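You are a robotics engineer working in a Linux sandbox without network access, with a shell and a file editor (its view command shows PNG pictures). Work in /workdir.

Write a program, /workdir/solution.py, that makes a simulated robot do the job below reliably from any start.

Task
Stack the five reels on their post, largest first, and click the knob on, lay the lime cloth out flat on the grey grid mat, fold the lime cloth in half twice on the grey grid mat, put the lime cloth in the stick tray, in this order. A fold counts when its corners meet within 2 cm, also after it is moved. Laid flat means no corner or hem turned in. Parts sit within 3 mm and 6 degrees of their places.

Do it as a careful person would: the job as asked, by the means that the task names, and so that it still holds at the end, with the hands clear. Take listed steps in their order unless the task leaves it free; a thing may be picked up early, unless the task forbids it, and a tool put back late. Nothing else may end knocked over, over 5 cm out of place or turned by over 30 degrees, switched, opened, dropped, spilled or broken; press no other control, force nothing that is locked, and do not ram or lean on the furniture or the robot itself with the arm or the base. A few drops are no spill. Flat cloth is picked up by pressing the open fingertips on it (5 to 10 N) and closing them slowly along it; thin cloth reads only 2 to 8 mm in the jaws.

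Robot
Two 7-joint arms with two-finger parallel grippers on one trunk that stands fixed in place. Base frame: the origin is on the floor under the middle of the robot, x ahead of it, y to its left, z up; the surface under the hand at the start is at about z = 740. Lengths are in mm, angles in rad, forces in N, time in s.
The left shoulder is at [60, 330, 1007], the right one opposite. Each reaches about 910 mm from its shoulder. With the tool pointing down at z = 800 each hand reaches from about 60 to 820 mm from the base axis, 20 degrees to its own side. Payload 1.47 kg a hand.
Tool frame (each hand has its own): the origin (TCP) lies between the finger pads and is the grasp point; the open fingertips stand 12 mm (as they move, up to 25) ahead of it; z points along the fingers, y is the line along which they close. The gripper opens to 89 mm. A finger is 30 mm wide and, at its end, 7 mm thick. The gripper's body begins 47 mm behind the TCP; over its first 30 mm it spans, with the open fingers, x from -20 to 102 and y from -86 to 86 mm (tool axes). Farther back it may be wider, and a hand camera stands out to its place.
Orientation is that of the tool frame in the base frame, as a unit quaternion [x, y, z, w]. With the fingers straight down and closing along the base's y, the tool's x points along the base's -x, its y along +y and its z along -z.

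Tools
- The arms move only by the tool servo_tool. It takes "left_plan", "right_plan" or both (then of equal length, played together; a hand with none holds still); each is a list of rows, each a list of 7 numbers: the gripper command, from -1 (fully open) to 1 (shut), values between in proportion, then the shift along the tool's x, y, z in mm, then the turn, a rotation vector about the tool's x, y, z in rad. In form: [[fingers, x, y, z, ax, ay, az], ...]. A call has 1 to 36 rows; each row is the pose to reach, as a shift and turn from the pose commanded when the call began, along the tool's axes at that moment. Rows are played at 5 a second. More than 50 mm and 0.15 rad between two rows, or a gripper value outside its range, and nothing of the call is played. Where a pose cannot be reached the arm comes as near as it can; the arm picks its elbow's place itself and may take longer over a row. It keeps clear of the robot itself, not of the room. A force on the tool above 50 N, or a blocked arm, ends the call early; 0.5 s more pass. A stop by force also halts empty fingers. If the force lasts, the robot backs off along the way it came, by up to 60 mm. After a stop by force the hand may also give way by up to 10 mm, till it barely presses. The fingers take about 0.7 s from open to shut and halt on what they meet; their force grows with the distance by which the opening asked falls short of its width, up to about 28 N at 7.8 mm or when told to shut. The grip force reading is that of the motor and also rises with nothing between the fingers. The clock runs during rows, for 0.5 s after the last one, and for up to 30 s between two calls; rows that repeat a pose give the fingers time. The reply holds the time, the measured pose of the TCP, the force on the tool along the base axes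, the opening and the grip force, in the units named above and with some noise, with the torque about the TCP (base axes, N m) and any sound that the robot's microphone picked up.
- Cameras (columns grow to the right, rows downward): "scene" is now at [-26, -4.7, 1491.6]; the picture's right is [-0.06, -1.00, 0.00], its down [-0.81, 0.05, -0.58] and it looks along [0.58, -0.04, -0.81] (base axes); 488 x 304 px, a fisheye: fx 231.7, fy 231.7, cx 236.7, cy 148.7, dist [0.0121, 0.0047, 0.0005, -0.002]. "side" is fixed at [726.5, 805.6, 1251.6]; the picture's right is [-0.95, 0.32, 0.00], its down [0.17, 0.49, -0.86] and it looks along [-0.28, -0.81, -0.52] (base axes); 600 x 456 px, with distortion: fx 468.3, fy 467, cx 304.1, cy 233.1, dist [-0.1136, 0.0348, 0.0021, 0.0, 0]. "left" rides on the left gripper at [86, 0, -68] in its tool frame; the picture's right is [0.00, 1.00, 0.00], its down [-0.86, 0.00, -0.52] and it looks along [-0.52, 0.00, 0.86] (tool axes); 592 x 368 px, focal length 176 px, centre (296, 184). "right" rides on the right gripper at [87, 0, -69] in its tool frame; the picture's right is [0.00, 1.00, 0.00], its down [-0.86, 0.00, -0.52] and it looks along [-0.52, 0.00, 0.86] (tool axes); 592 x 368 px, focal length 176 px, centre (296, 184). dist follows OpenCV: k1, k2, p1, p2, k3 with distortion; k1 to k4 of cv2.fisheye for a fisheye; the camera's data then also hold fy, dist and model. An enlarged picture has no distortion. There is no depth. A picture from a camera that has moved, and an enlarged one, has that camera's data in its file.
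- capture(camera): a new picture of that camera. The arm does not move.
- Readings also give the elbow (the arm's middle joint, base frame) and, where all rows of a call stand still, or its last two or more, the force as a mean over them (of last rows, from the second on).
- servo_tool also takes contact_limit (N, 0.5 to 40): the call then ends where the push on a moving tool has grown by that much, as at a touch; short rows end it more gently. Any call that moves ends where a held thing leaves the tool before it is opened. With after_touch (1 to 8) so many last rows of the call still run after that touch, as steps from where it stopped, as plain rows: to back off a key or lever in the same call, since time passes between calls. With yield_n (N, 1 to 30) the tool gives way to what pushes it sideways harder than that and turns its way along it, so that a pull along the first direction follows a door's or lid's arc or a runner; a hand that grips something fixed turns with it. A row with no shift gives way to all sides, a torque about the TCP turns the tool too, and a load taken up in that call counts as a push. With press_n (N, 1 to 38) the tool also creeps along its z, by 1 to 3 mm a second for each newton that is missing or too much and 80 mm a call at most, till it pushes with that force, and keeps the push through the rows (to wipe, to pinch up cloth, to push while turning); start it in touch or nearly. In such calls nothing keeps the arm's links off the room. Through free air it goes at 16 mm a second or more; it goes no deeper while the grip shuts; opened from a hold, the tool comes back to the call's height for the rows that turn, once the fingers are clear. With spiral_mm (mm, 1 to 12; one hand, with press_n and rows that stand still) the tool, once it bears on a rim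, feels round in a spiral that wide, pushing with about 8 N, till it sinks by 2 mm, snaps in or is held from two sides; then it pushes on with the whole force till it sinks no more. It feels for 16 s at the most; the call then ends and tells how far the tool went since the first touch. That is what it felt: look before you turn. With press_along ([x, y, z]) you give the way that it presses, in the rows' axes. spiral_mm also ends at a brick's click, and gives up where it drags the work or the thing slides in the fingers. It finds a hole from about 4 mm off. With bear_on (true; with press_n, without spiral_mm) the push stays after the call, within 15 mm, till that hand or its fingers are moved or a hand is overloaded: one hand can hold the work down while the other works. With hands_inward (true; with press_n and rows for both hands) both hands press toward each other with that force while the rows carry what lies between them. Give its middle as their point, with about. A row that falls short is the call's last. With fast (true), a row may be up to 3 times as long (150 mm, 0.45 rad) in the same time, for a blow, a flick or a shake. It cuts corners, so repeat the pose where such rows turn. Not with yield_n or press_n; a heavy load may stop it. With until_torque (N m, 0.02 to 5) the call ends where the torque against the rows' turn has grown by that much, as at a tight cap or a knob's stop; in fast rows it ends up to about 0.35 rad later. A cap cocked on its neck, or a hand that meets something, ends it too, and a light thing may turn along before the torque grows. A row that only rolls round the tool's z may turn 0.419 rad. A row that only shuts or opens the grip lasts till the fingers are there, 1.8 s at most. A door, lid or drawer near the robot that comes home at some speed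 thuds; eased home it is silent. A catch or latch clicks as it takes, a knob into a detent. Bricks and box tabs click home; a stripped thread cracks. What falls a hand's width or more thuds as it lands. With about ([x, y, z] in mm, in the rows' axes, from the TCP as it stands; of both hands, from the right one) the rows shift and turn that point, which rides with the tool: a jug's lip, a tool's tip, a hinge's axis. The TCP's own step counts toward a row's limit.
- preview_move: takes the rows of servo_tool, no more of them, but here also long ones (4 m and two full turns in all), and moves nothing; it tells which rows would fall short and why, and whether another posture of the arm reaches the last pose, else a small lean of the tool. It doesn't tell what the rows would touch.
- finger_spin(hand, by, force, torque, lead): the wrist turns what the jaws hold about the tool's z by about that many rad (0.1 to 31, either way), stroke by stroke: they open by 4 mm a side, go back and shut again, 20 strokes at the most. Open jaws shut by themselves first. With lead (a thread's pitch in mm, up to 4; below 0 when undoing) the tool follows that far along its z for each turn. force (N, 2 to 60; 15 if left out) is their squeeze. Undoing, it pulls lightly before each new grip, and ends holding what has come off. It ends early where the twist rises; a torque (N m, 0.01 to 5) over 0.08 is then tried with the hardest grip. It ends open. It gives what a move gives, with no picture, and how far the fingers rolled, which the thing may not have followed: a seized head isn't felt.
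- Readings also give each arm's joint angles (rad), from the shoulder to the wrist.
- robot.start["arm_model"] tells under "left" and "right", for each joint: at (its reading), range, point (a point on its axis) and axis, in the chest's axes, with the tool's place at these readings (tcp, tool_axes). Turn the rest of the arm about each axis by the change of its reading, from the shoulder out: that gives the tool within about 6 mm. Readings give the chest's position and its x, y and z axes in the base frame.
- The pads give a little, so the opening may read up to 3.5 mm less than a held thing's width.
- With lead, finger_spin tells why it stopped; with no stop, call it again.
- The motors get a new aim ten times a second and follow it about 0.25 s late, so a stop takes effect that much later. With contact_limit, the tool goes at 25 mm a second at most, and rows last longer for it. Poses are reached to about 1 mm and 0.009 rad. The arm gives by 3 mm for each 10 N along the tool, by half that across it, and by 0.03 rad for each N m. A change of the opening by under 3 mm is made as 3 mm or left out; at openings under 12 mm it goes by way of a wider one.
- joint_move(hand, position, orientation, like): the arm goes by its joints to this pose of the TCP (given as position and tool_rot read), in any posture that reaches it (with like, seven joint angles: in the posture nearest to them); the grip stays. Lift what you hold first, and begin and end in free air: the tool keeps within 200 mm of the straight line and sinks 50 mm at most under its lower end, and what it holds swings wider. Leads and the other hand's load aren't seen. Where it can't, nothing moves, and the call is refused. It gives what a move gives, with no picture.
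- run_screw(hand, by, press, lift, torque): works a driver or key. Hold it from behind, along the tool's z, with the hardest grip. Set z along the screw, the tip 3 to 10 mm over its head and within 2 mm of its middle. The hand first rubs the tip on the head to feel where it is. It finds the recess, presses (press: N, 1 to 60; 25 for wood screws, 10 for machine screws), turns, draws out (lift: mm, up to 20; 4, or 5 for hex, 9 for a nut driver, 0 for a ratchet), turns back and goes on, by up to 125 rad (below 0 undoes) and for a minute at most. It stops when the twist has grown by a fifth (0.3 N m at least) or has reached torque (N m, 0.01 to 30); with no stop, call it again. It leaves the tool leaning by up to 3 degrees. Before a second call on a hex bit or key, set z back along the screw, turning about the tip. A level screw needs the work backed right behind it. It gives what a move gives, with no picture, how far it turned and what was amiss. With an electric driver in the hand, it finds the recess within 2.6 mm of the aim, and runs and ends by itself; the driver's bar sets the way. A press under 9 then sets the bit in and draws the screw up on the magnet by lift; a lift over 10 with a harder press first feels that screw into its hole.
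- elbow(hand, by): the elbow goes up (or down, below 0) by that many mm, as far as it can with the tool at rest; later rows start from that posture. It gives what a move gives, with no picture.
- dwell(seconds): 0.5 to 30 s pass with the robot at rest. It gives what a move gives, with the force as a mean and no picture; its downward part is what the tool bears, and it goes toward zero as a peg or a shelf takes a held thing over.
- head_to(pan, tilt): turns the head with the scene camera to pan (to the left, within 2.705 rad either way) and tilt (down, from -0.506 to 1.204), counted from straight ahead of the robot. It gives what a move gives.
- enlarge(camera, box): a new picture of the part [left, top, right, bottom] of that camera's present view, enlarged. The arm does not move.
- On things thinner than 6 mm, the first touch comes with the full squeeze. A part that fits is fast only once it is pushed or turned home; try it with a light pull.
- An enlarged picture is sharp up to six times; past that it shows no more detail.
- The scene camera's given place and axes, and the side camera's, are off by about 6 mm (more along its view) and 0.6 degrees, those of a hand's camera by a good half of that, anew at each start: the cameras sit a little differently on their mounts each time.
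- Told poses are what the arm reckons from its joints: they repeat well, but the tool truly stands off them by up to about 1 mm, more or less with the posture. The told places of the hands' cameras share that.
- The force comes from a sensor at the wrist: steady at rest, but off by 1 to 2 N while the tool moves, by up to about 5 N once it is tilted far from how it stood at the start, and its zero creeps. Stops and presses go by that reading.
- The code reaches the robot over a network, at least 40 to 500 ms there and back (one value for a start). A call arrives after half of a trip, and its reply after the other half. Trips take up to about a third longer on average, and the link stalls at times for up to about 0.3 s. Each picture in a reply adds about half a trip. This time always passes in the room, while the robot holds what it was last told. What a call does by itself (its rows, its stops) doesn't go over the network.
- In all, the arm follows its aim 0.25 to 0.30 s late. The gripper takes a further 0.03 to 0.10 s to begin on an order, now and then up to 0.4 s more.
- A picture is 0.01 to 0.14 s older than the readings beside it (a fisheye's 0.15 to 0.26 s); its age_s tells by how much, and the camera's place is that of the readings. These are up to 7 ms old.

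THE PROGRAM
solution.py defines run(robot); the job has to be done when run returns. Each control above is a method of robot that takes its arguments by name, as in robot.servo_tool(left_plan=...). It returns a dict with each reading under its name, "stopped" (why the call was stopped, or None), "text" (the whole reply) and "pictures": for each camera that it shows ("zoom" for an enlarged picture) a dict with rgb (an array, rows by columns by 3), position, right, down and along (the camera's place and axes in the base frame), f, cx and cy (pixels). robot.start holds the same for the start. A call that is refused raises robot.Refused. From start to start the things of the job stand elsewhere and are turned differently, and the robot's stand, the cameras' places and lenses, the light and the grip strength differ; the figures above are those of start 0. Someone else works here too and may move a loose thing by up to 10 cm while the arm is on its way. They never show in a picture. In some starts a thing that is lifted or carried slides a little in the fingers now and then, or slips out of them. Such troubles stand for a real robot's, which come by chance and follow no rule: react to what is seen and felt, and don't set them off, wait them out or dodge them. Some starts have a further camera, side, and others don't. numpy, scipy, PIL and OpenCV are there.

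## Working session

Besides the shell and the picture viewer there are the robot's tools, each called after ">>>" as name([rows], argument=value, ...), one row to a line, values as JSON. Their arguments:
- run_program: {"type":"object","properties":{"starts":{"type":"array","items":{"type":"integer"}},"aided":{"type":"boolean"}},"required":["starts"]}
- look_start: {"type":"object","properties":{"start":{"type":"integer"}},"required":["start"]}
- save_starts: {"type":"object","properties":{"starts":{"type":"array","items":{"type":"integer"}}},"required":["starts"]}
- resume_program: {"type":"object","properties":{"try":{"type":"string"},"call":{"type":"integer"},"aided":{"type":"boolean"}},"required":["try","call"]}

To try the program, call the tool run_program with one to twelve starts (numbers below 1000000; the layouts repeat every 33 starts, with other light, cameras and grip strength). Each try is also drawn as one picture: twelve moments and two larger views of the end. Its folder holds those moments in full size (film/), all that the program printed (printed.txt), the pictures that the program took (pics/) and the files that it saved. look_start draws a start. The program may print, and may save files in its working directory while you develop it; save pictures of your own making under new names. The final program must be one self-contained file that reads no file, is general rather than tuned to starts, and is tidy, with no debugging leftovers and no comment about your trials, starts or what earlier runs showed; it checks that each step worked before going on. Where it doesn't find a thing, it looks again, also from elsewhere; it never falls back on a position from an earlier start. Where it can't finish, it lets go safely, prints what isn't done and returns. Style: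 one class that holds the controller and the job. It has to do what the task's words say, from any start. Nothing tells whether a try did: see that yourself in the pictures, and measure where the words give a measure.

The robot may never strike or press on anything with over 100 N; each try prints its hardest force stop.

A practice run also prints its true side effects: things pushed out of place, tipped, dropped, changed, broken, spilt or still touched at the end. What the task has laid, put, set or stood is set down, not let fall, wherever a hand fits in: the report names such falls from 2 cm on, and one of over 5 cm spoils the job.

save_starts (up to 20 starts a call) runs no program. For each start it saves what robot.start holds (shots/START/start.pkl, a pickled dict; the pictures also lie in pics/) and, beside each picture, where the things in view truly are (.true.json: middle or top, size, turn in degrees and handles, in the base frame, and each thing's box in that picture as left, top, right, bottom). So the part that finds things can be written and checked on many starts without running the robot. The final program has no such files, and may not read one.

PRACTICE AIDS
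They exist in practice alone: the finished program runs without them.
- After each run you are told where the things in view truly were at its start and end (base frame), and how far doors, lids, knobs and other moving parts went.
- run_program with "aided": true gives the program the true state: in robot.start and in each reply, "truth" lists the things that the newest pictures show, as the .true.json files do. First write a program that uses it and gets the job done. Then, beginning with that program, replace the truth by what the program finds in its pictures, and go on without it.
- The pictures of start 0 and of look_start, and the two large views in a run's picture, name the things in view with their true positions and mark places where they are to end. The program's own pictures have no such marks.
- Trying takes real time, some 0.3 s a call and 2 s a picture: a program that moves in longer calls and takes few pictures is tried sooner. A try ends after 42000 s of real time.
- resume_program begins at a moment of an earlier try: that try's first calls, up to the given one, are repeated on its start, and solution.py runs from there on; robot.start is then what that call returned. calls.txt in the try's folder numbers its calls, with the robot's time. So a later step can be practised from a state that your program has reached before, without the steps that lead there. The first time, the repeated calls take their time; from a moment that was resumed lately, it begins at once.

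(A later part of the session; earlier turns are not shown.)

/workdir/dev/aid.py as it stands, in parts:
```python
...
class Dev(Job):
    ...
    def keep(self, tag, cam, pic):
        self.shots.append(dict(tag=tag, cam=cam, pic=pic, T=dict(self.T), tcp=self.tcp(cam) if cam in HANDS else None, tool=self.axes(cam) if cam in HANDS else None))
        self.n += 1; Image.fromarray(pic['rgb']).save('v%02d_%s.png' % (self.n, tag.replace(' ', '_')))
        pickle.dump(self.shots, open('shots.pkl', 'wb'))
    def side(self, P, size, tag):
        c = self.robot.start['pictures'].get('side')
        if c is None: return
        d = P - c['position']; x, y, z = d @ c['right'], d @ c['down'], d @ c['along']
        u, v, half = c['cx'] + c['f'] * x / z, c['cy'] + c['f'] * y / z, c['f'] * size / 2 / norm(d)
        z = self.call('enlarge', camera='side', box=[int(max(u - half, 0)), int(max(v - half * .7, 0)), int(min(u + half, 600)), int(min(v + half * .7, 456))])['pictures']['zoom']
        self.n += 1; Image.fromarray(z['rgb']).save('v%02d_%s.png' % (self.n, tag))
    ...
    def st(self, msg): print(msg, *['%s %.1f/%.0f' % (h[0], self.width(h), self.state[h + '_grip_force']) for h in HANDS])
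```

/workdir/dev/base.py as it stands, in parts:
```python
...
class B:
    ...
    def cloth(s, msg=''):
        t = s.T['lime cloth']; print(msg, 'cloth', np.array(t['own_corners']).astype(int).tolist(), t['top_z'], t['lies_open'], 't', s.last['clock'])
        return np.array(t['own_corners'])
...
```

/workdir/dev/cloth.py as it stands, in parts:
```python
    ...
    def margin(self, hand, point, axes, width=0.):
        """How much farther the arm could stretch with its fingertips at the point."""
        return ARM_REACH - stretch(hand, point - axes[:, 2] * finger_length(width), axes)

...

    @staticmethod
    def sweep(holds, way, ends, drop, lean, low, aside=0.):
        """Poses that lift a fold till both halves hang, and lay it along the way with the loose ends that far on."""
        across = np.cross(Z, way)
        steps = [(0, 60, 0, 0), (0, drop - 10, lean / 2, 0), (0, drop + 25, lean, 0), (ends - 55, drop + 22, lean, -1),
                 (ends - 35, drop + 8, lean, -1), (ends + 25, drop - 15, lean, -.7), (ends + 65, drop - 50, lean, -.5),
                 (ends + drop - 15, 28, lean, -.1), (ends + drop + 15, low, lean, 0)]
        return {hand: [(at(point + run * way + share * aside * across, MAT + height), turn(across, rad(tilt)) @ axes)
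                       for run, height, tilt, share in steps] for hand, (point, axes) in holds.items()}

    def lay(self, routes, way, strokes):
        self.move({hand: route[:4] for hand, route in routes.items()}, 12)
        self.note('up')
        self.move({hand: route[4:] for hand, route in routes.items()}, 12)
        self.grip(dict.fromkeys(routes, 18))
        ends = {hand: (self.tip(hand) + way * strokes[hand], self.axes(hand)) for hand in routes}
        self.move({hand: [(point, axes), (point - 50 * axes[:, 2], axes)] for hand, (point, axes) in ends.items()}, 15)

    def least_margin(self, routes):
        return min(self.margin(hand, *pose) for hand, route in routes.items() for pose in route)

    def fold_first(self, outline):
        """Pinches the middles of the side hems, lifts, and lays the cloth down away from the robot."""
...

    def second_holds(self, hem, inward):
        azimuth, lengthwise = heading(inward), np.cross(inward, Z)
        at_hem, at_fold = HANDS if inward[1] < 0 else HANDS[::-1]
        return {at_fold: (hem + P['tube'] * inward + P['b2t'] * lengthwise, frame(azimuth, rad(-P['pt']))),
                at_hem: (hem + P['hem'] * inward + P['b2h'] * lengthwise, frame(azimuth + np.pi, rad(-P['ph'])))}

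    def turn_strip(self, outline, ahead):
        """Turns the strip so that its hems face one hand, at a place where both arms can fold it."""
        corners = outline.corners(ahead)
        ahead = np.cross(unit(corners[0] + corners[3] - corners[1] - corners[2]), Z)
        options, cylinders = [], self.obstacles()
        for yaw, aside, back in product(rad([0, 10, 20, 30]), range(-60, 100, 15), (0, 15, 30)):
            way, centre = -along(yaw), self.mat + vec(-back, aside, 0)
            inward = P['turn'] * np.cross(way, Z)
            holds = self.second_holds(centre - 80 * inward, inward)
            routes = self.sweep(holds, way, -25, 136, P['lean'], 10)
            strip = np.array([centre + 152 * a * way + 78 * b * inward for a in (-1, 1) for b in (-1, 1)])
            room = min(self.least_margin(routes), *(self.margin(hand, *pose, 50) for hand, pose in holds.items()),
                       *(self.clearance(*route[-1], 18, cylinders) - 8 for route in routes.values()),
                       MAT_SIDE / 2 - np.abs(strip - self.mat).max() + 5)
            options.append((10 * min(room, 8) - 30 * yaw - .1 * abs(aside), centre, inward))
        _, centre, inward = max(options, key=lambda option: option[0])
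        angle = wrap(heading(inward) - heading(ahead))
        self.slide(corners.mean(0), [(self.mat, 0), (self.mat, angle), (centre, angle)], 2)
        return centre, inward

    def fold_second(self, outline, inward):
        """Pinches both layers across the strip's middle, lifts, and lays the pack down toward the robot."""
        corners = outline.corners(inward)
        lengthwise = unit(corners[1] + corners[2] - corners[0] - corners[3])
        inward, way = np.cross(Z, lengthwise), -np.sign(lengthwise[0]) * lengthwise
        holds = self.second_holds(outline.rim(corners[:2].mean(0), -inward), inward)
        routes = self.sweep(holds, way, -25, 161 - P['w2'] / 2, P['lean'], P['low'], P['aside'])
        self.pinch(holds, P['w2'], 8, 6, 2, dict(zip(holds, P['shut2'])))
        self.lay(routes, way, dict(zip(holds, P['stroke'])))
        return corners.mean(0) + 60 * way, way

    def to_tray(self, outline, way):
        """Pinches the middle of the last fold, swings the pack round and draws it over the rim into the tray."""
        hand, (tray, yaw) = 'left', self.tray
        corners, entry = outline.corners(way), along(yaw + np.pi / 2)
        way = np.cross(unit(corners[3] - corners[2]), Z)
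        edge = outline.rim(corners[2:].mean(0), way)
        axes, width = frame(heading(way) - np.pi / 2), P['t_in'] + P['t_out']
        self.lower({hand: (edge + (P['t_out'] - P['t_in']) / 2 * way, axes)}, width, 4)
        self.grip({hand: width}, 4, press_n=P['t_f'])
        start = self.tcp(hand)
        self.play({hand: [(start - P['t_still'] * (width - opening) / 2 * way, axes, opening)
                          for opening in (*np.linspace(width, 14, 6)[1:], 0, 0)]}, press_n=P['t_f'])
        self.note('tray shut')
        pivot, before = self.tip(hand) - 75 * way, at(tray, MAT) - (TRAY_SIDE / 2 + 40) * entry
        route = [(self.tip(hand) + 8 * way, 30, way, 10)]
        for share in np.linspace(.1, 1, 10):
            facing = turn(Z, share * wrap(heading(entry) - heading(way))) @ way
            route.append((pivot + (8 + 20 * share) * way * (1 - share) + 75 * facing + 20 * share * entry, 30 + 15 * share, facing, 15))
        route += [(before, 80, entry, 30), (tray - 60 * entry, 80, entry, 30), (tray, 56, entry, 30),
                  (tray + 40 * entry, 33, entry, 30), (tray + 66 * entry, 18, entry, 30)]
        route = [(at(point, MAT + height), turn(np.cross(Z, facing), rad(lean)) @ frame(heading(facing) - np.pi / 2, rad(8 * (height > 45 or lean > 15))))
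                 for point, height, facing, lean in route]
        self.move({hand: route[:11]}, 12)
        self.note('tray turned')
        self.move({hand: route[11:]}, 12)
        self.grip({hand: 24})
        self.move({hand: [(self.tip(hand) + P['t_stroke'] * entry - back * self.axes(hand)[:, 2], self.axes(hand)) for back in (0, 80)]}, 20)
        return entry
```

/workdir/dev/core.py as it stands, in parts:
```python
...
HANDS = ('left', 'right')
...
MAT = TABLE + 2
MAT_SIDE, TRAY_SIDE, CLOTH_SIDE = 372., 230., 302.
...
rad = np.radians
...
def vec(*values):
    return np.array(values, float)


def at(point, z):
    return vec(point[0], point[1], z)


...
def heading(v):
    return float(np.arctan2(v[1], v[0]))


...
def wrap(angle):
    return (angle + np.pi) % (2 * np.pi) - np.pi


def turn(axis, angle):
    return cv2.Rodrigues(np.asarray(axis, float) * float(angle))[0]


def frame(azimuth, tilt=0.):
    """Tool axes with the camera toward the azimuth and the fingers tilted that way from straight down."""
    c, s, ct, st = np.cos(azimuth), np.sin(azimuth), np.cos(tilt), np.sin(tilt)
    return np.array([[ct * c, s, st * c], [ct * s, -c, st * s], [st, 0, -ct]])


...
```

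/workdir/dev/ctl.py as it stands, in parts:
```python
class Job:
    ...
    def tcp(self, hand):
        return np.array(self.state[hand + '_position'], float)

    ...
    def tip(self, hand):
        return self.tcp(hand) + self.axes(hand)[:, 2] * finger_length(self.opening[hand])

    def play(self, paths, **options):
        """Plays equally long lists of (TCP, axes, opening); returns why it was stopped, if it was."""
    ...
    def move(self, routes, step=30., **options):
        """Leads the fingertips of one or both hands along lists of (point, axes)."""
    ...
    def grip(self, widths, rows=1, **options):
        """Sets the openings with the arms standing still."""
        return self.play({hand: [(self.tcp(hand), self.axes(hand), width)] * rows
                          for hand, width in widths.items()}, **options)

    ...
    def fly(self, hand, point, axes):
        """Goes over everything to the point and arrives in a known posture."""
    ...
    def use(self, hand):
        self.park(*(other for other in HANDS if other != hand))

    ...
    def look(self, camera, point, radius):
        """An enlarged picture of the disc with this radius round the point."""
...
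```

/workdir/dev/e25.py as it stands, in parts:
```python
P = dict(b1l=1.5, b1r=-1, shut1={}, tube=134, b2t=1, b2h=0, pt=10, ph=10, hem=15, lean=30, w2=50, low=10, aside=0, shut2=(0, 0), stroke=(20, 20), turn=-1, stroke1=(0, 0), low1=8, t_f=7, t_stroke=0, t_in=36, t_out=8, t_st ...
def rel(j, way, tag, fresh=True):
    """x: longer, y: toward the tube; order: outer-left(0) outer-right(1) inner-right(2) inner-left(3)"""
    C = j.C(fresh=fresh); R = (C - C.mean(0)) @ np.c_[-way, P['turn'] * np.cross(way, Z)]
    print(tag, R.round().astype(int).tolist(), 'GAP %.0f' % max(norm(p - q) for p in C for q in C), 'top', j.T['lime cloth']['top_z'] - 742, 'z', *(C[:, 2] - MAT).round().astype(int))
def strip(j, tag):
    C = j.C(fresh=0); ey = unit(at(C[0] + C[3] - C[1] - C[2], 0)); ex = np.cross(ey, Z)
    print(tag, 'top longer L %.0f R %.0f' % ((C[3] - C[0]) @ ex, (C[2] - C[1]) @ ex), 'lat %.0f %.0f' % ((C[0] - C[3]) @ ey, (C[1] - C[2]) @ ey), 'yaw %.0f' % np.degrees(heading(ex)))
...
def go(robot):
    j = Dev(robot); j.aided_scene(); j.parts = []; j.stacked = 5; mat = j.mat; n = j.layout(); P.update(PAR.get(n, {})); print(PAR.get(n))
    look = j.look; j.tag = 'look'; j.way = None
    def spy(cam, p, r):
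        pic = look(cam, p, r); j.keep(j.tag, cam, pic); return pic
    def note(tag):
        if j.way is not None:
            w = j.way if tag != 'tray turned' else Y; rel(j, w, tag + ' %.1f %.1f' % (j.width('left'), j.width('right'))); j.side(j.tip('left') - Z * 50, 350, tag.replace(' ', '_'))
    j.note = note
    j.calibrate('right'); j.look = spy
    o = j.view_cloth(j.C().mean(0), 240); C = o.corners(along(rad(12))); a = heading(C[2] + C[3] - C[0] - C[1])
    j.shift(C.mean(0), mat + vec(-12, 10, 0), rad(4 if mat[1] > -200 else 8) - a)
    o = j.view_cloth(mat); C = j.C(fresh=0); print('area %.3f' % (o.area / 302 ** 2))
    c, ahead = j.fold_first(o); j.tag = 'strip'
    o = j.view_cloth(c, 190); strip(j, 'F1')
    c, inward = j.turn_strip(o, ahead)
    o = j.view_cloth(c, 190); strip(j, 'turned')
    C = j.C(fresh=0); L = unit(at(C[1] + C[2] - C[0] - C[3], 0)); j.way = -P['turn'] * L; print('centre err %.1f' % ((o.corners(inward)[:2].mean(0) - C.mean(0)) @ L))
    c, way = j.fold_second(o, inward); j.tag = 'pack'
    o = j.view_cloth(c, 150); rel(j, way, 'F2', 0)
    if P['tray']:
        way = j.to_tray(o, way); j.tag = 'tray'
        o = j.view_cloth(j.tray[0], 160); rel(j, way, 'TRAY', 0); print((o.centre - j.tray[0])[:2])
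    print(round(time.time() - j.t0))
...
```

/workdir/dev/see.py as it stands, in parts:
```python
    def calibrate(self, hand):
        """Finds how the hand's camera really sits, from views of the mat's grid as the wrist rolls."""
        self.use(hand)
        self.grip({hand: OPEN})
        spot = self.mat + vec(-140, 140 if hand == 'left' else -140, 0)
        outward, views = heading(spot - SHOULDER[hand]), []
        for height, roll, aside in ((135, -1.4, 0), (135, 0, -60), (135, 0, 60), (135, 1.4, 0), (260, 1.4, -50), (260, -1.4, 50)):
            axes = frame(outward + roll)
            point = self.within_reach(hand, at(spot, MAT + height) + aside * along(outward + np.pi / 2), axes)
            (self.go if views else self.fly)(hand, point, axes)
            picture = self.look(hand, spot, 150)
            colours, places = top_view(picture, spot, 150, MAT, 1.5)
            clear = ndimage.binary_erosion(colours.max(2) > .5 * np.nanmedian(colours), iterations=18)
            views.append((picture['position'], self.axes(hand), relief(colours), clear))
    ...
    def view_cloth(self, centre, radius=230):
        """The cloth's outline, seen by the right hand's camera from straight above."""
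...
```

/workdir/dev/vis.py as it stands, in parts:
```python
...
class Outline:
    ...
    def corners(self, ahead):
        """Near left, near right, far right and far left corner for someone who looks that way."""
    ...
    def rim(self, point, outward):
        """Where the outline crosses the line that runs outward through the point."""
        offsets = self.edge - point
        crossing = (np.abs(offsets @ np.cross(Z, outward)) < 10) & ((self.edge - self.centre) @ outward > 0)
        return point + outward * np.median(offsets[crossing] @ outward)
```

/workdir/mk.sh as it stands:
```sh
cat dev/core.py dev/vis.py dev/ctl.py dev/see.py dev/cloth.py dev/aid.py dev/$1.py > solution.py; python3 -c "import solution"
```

```bash
cd /workdir
cp dev/cloth.py dev/cloth_v1.py; python3 - <<'EOF'
s=open('dev/cloth.py').read()
a=s.index("    def second_holds"); b=s.index("    def turn_strip")
s=s[:a]+'''    @staticmethod
    def edge_axes(outward, azimuth, roll):
        """Tool axes that close across an edge, leaning outward by the roll."""
        return turn(np.cross(Z, outward), roll) @ frame(azimuth)

    def edge_pinch(self, hand, pin, outward, azimuth, width, roll, layers, force):
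        """The inner finger pins all layers while the outer one pushes the edge up against it."""
        axes = self.edge_axes(outward, azimuth, roll)
        self.fly(hand, at(pin + width / 2 * outward, MAT + 45), axes)
        self.grip({hand: width})
        self.go(hand, at(pin + width / 2 * outward, MAT + 4 + 2 * layers), axes)
        self.grip({hand: width}, 4, press_n=force)
        start, across = self.tcp(hand), axes[:, 1] * np.sign(axes[:, 1] @ outward)
        openings = (*np.linspace(width, 14, int(width / 6))[1:], 7, 0, 0)
        self.play({hand: [(start - (width - max(opening, 4)) / 2 * outward, axes, opening) for opening in openings]}, press_n=force)

    def second_holds(self, hem, inward, way, depth=160):
        at_hem, at_fold = HANDS if inward[1] < 0 else HANDS[::-1]
        return {hand: (hem + inset * inward - offset * way, self.edge_axes(sign * inward, heading(-way), rad(P['tilt'])))
                for hand, inset, offset, sign in ((at_hem, P['h_out'] + P['h_w'], P['d_h'], -1), (at_fold, depth - P['u_in'], P['d_u'], 1))}

'''+s[b:]
s=s.replace("holds = self.second_holds(centre - 80 * inward, inward)","holds = self.second_holds(centre - 80 * inward, inward, way)")
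s=s.replace("routes = self.sweep(holds, way, -25, 136, P['lean'], 10)","routes = self.sweep(holds, way, -25, 136, P['lean'], 20)")
s=s.replace("*(self.margin(hand, *pose, 50) for hand, pose in holds.items()),","*(self.margin(hand, point, frame(0), 50) for hand, (point, _) in holds.items()),")
a=s.index("        holds = self.second_holds(outline.rim"); b=s.index("    def to_tray")
s=s[:a]+'''        middle = corners[:2].mean(0)
        hem = outline.rim(middle - P['d_h'] * way, -inward) + P['d_h'] * way
        depth = (outline.rim(middle - P['d_u'] * way, inward) - hem) @ inward
        holds = self.second_holds(hem, inward, way, depth)
        at_hem, at_fold = holds
        self.use(at_hem)
        for hand, outward, width, roll in ((at_hem, -inward, P['h_w'], P['h_roll']), (at_fold, inward, P['u_in'] + P['u_out'], P['u_roll'])):
            self.edge_pinch(hand, holds[hand][0], outward, heading(-way), width, rad(roll), 2, P['f2'])
            self.note('shut', hand)
            self.go(hand, at(holds[hand][0] + P['open_out'] * outward, MAT + 14), holds[hand][1], 10)
        across, drop = np.cross(Z, way), 160 + P['d_h']
        ends, lean = P['ends'], P['lean']
        steps = [(0, 60, 0), (0, drop - 10, 0), (0, drop + 20, 0), (ends - 55, drop + 17, lean), (ends - 35, drop + 3, lean), (ends + 25, drop - 20, lean),
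                 (ends + 65, drop - 55, lean), (ends + drop - 50, 45, lean), (ends + drop, P['low'], lean), (ends + drop + 15, P['low'], lean)]
        routes = {hand: [(at(self.tip(hand) + run * way, MAT + height), turn(across, rad(tilt)) @ axes) for run, height, tilt in steps]
                  for hand, (_, axes) in holds.items()}
        self.move({hand: route[:4] for hand, route in routes.items()}, 12)
        self.note('up')
        self.move({hand: route[4:] for hand, route in routes.items()}, 12)
        self.note('down', at_hem)
        self.grip(dict.fromkeys(HANDS, 18))
        self.move({hand: [(self.tip(hand) + 35 * sign * inward + rise * Z, self.axes(hand)) for rise in (10, 60)]
                   for hand, sign in ((at_hem, -1), (at_fold, 1))}, 12)
        return (routes[at_hem][-1][0] + routes[at_fold][-1][0]) / 2 - 50 * way, way

'''+s[b:]
a=s.index("        axes, width = frame(heading(way) - np.pi / 2), P['t_in']"); b=s.index("        pivot, before =")
s=s[:a]+'''        self.use(hand)
        self.edge_pinch(hand, edge - P['t_in'] * way, way, heading(way) - np.pi / 2, P['t_in'] + P['t_out'], rad(P['t_roll']), 4, P['t_f'])
        self.note('tray shut', hand)
'''+s[b:]
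a=s.index("        pivot, before ="); b=s.index("        route = [(at(point, MAT + height), turn(np.cross(Z, facing)")
s=s[:a]+'''        pivot, before = self.tip(hand) - 45 * way, at(tray, MAT) - (TRAY_SIDE / 2 + 30) * entry
        route = [(self.tip(hand) + 15 * way, 18, way, 30)]
        for share in np.linspace(.1, 1, 10):
            facing = turn(Z, share * wrap(heading(entry) - heading(way))) @ way
            route.append((pivot + 15 * way * (1 - share) + 45 * facing + 30 * share * entry, 18 + 10 * share, facing, 30))
        high = P['t_high']
        route += [(before, high, entry, 35), (tray - 60 * entry, high, entry, 35), (tray, high - 10, entry, 35),
                  (tray + 35 * entry, 28, entry, 30), (tray + 52 * entry, 18, entry, 25)]
'''+s[b:]
s=s.replace("rad(8 * (height > 45 or lean > 15))","rad(8 * facing[1] ** 2)")
open('dev/cloth.py','w').write(s)
s=open('dev/e25.py').read()
s=s.replace("P = dict(","P = dict(tilt=40, h_out=10, h_w=36, h_roll=3, u_in=30, u_out=4, u_roll=6, d_h=28, d_u=28, f2=8, open_out=6, ends=-60, t_roll=7, t_high=55, ",1).replace("lean=30","lean=0").replace("low=10","low=20").replace("t_in=36, t_out=8","t_in=52, t_out=6").replace("turn=-1, stroke1","turn=1, stroke1")
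s=s.replace("def note(tag):","def note(tag, hand=None):").replace("j.side(j.tip('left') - Z * 50, 350, tag.replace(' ', '_'))","(j.keep(tag, hand, look(hand, j.tip(hand), 70)) if hand else j.side(j.tip('left') - Z * 50, 350, tag.replace(' ', '_')))")
s=s.replace("        if j.way is not None:\n            w =","        if tag == 'shut': j.st(tag); j.keep(tag, hand, look(hand, j.tip(hand), 60))\n        elif j.way is not None:\n            w =")
s=s.replace("o = j.view_cloth(j.tray[0], 160); rel(j, way, 'TRAY', 0); print((o.centre - j.tray[0])[:2])","rel(j, way, 'TRAY'); j.side(j.tray[0], 350, 'end'); print((vec(*j.T['lime cloth']['centre']) - j.tray[0])[:2])")
s=s[:s.index('PAR = ')]+'''PAR = {3: dict(), 8: dict(tilt=25, lean=20, d_h=20, d_u=20, h_w=42, t_roll=12, t_in=42), 21: dict(tilt=50, u_in=24, h_w=30, h_roll=4, t_in=62)}
'''
open('dev/e26.py','w').write(s)
EOF
sh mk.sh e26
```

```text
(no output)
```

>>> run_program(starts=[3,8,21], aided=true)

```text
start 3: the program ran to its end; ended at 202 s after 117 calls; force stops 0; side effects: none; picture: runs/042_start3/film.png
truly, at the start (base frame, mm): ribbon post middle [318.0, 161.0, 794.0], turned -91.0 degrees; purple satin reel middle [535.0, -385.0, 748.0], turned 10.0 degrees; orange satin reel middle [374.0, -50.0, 748.0], turned -8.0 degrees; red satin reel middle [377.0, -178.0, 748.0], turned 31.0 degrees; teal satin reel middle [489.0, 247.0, 748.0], turned -4.0 degrees; pink satin reel middle [544.0, -313.0, 748.0], turned 133.0 degrees; post knob middle [877.0, -278.0, 750.0], turned -115.0 degrees; lime cloth middle [628.0, -20.0, 742.0], its own corners [[460.0, 125.0, 743.0], [483.0, -177.0, 743.0], [786.0, -159.0, 743.0], [763.0, 142.0, 745.0]], 100% lying open; grey grid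 mat top [635.0, -55.0, 742.0], turned 90.0 degrees; stick tray top [666.0, 278.0, 744.0], turned -92.0 degrees; stick tray middle [666.0, 278.0, 752.0], turned -92.0 degrees
truly, at the end (base frame, mm): ribbon post middle [318.0, 161.0, 794.0], turned -91.0 degrees; purple satin reel middle [535.0, -385.0, 748.0], turned 10.0 degrees; orange satin reel middle [374.0, -50.0, 748.0], turned -8.0 degrees; red satin reel middle [377.0, -178.0, 748.0], turned 31.0 degrees; teal satin reel middle [489.0, 247.0, 748.0], turned -4.0 degrees; pink satin reel middle [544.0, -313.0, 748.0], turned 133.0 degrees; post knob middle [877.0, -278.0, 750.0], turned -115.0 degrees; lime cloth middle [676.0, 270.0, 751.0], its own corners [[752.0, 202.0, 745.0], [658.0, 201.0, 746.0], [687.0, 170.0, 772.0], [766.0, 182.0, 745.0]], 31% lying open; grey grid mat top [635.0, -55.0, 742.0], turned 90.0 degrees; stick tray top [666.0, 278.0, 744.0], turned -92.0 degrees; stick tray middle [666.0, 278.0, 752.0], turned -92.0 degrees; shipping label middle [702.0, 575.0, 815.0], turned -90.0 degrees; label feeder middle [728.0, 575.0, 777.0], turned -90.0 degrees; red tape gun middle [466.0, 594.0, 769.0], turned 10.0 degrees; brown shipping carton right top flap middle [592.0, 785.0, 745.0], turned to -0.0 degrees (shut 90.0, open 0.0)
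truly, parts that move: brown shipping carton right bottom flap turns from 90 (shut) to 0 (open) degrees: -0 at the start, -0 to -0 on the way, -0 at the end; brown shipping carton back bottom flap turns from 90 (shut) to 0 (open) degrees: 0 at the start, 0 to 0 on the way, 0 at the end; brown shipping carton right top flap turns from 90 (shut) to 0 (open) degrees: -0 at the start, -0 to -0 on the way, -0 at the end
{}
area 0.981
F1 top longer L 7 R 3 lat 4 2 yaw 4
turned top longer L 8 R 3 lat 4 2 yaw 89
centre err -0.4
shut l 18.0/0 r 0.0/7
shut l 2.0/20 r 0.0/8
  SHORT servo_tool left hand out of reach, approached as far as the arm can: row 28 (row 28: the arm is stretched; shor
up 2.0 0.0 [[-32, 18], [32, -23], [31, 0], [-31, 6]] GAP 89 top 213.0 z 18 58 12 1
down 2.0 0.0 [[-15, 46], [-18, -43], [22, -31], [11, 28]] GAP 90 top 35.0 z 1 13 1 0
F2 [[-14, 46], [-19, -44], [21, -31], [11, 28]] GAP 91 top 34.0 z 1 14 1 0
tray shut 8.8 18.0 [[-13, 48], [-18, -46], [25, -30], [6, 29]] GAP 96 top 50.0 z 1 17 1 0
tray turned 2.4 18.0 [[-32, 33], [6, -52], [39, -15], [-13, 34]] GAP 95 top 48.0 z 1 19 1 1
TRAY [[-15, 36], [-10, -58], [20, -28], [5, 50]] GAP 110 top 31.0 z 3 4 30 3
[10. -8.]
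447

start 8: the program ran to its end; ended at 226 s after 115 calls; force stops 0; side effects: none; picture: runs/042_start8/film.png
truly, at the start (base frame, mm): ribbon post middle [460.0, 185.0, 794.0], turned -73.0 degrees; purple satin reel middle [621.0, -325.0, 748.0], turned 4.0 degrees; orange satin reel middle [367.0, 30.0, 748.0], turned -27.0 degrees; red satin reel middle [489.0, -325.0, 748.0], turned -115.0 degrees; teal satin reel middle [468.0, 303.0, 748.0], turned 63.0 degrees; pink satin reel middle [399.0, -233.0, 748.0], turned -51.0 degrees; post knob middle [751.0, -301.0, 750.0], turned -149.0 degrees; lime cloth middle [650.0, -61.0, 742.0], its own corners [[507.0, 109.0, 743.0], [482.0, -193.0, 743.0], [784.0, -223.0, 743.0], [808.0, 78.0, 745.0]], 100% lying open; grey grid mat top [635.0, -55.0, 742.0], turned 90.0 degrees; stick tray top [675.0, 275.0, 744.0], turned -91.0 degrees; stick tray middle [675.0, 275.0, 752.0], turned -91.0 degrees
truly, at the end (base frame, mm): ribbon post middle [460.0, 185.0, 794.0], turned -73.0 degrees; purple satin reel middle [621.0, -325.0, 748.0], turned 4.0 degrees; orange satin reel middle [367.0, 30.0, 748.0], turned -27.0 degrees; red satin reel middle [489.0, -325.0, 748.0], turned -115.0 degrees; teal satin reel middle [468.0, 303.0, 748.0], turned 63.0 degrees; pink satin reel middle [399.0, -233.0, 748.0], turned -51.0 degrees; post knob middle [751.0, -301.0, 750.0], turned -149.0 degrees; lime cloth middle [697.0, 257.0, 752.0], its own corners [[612.0, 217.0, 745.0], [627.0, 171.0, 755.0], [670.0, 158.0, 796.0], [655.0, 197.0, 746.0]], 30% lying open; grey grid mat top [635.0, -55.0, 742.0], turned 90.0 degrees; stick tray top [675.0, 275.0, 744.0], turned -91.0 degrees;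 stick tray middle [675.0, 275.0, 752.0], turned -91.0 degrees; shipping label middle [702.0, 575.0, 815.0], turned -90.0 degrees; label feeder middle [728.0, 575.0, 777.0], turned -90.0 degrees; red tape gun middle [466.0, 594.0, 769.0], turned 10.0 degrees; brown shipping carton right top flap middle [592.0, 785.0, 745.0], turned to -0.0 degrees (shut 90.0, open 0.0)
truly, parts that move: brown shipping carton right bottom flap turns from 90 (shut) to 0 (open) degrees: -0 at the start, -0 to -0 on the way, -0 at the end; brown shipping carton back bottom flap turns from 90 (shut) to 0 (open) degrees: 0 at the start, 0 to 0 on the way, 0 at the end; brown shipping carton right top flap turns from 90 (shut) to 0 (open) degrees: -0 at the start, -0 to -0 on the way, -0 at the end
{'tilt': 25, 'lean': 20, 'd_h': 20, 'd_u': 20, 'h_w': 42, 't_roll': 12, 't_in': 42}
area 0.976
F1 top longer L 8 R 5 lat 5 2 yaw 4
turned top longer L 8 R 3 lat 5 3 yaw 86
centre err -0.4
shut l 18.0/0 r 2.0/28
shut l 3.2/28 r 2.0/28
up 3.2 2.0 [[-37, -28], [26, -14], [67, 21], [-56, 21]] GAP 135 top 219.0 z 58 123 86 28
down 3.2 2.0 [[-32, -18], [8, -18], [42, 18], [-18, 18]] GAP 83 top 43.0 z 1 1 10 3
F2 [[-37, -17], [12, -18], [44, 17], [-19, 18]] GAP 88 top 36.0 z 1 1 10 3
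tray shut 2.0 18.0 [[-29, -17], [8, -16], [39, 15], [-18, 18]] GAP 76 top 29.0 z 1 1 8 4
tray turned 2.0 18.0 [[-17, -44], [21, 1], [21, 48], [-24, -4]] GAP 100 top 41.0 z 1 1 11 2
TRAY [[-31, -30], [15, -14], [27, 29], [-11, 14]] GAP 97 top 54.0 z 3 13 54 4
[ 22. -18.]
459

start 21: the program ran to its end; ended at 206 s after 117 calls; force stops 0; side effects: none; picture: runs/042_start21/film.png
truly, at the start (base frame, mm): ribbon post middle [347.0, 21.0, 794.0], turned 173.0 degrees; purple satin reel middle [508.0, -354.0, 748.0], turned 118.0 degrees; orange satin reel middle [338.0, 195.0, 748.0], turned -85.0 degrees; red satin reel middle [355.0, -192.0, 748.0], turned 7.0 degrees; teal satin reel middle [517.0, 346.0, 748.0], turned 27.0 degrees; pink satin reel middle [639.0, -334.0, 748.0], turned -146.0 degrees; post knob middle [577.0, -296.0, 750.0], turned 92.0 degrees; lime cloth middle [607.0, -84.0, 742.0], its own corners [[404.0, 4.0, 741.0], [516.0, -277.0, 741.0], [800.0, -170.0, 743.0], [688.0, 110.0, 745.0]], 100% lying open; grey grid mat top [635.0, -55.0, 742.0], turned 90.0 degrees; stick tray top [736.0, 294.0, 744.0], turned -91.0 degrees; stick tray middle [736.0, 294.0, 752.0], turned -91.0 degrees
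truly, at the end (base frame, mm): ribbon post middle [347.0, 21.0, 794.0], turned 173.0 degrees; purple satin reel middle [508.0, -354.0, 748.0], turned 118.0 degrees; orange satin reel middle [338.0, 195.0, 748.0], turned -85.0 degrees; red satin reel middle [355.0, -192.0, 748.0], turned 7.0 degrees; teal satin reel middle [517.0, 346.0, 748.0], turned 27.0 degrees; pink satin reel middle [639.0, -334.0, 748.0], turned -146.0 degrees; post knob middle [577.0, -296.0, 750.0], turned 92.0 degrees; lime cloth middle [722.0, 315.0, 751.0], its own corners [[678.0, 234.0, 745.0], [664.0, 268.0, 747.0], [702.0, 211.0, 746.0], [681.0, 200.0, 747.0]], 29% lying open; grey grid mat top [635.0, -55.0, 742.0], turned 90.0 degrees; stick tray top [736.0, 294.0, 744.0], turned -91.0 degrees; stick tray middle [736.0, 294.0, 752.0], turned -91.0 degrees; shipping label middle [702.0, 575.0, 815.0], turned -90.0 degrees; label feeder middle [728.0, 575.0, 777.0], turned -90.0 degrees; red tape gun middle [466.0, 594.0, 769.0], turned 10.0 degrees; brown shipping carton right top flap middle [592.0, 785.0, 745.0], turned to -0.0 degrees (shut 90.0, open 0.0)
truly, parts that move: brown shipping carton right bottom flap turns from 90 (shut) to 0 (open) degrees: -0 at the start, -0 to -0 on the way, -0 at the end; brown shipping carton back bottom flap turns from 90 (shut) to 0 (open) degrees: 0 at the start, 0 to 0 on the way, 0 at the end; brown shipping carton right top flap turns from 90 (shut) to 0 (open) degrees: -0 at the start, -0 to -0 on the way, -0 at the end
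{'tilt': 50, 'u_in': 24, 'h_w': 30, 'h_roll': 4, 't_in': 62}
area 0.982
F1 top longer L 8 R 3 lat 4 3 yaw 5
turned top longer L 7 R 2 lat 4 3 yaw 89
centre err -0.1
shut l 18.1/0 r 0.0/10
shut l 2.1/19 r 0.0/10
  SHORT servo_tool left hand out of reach, approached as far as the arm can: row 28 (row 28: the arm is stretched; shor
up 2.1 0.0 [[-32, -9], [35, -14], [32, 4], [-36, 18]] GAP 97 top 212.0 z 13 59 13 1
down 2.1 0.0 [[-12, 3], [-24, -38], [16, 14], [19, 21]] GAP 74 top 36.0 z 1 15 1 1
F2 [[-12, 4], [-24, -38], [17, 14], [19, 21]] GAP 75 top 36.0 z 1 15 1 1
tray shut 6.1 18.1 [[-12, 2], [-22, -35], [16, 15], [19, 18]] GAP 69 top 45.0 z 1 17 2 1
tray turned 3.1 18.1 [[-7, 1], [-34, -26], [18, 15], [24, 11]] GAP 69 top 59.0 z 1 9 2 1
TRAY [[-6, -3], [-39, -18], [17, 21], [28, 0]] GAP 70 top 33.0 z 3 5 4 5
[-14.  21.]
482
```

```bash
cd /workdir && ls dev && ls runs | tail -8 && wc -l dev/{core,vis,ctl,see,cloth,aid,e26,e21}.py
```

```text
aid.py
base.py
cloth.py
cloth_v1.py
core.py
ctl.py
e1.py
e10.py
e11.py
e12.py
e13.py
e14.py
e15.py
e16.py
e17.py
e18.py
e19.py
e2.py
e20.py
e21.py
e22.py
e23.py
e24.py
e25.py
e26.py
e3.py
e4.py
e5.py
e6.py
e7.py
e8.py
e9.py
flat.py
rect.py
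see.py
t.py
vis.py
041_start21
041_start26
041_start3
041_start8
041_start9
042_start21
042_start3
042_start8
  126 dev/core.py
   77 dev/vis.py
  209 dev/ctl.py
   55 dev/see.py
  194 dev/cloth.py
   49 dev/aid.py
   38 dev/e26.py
   85 dev/e21.py
  833 total
```

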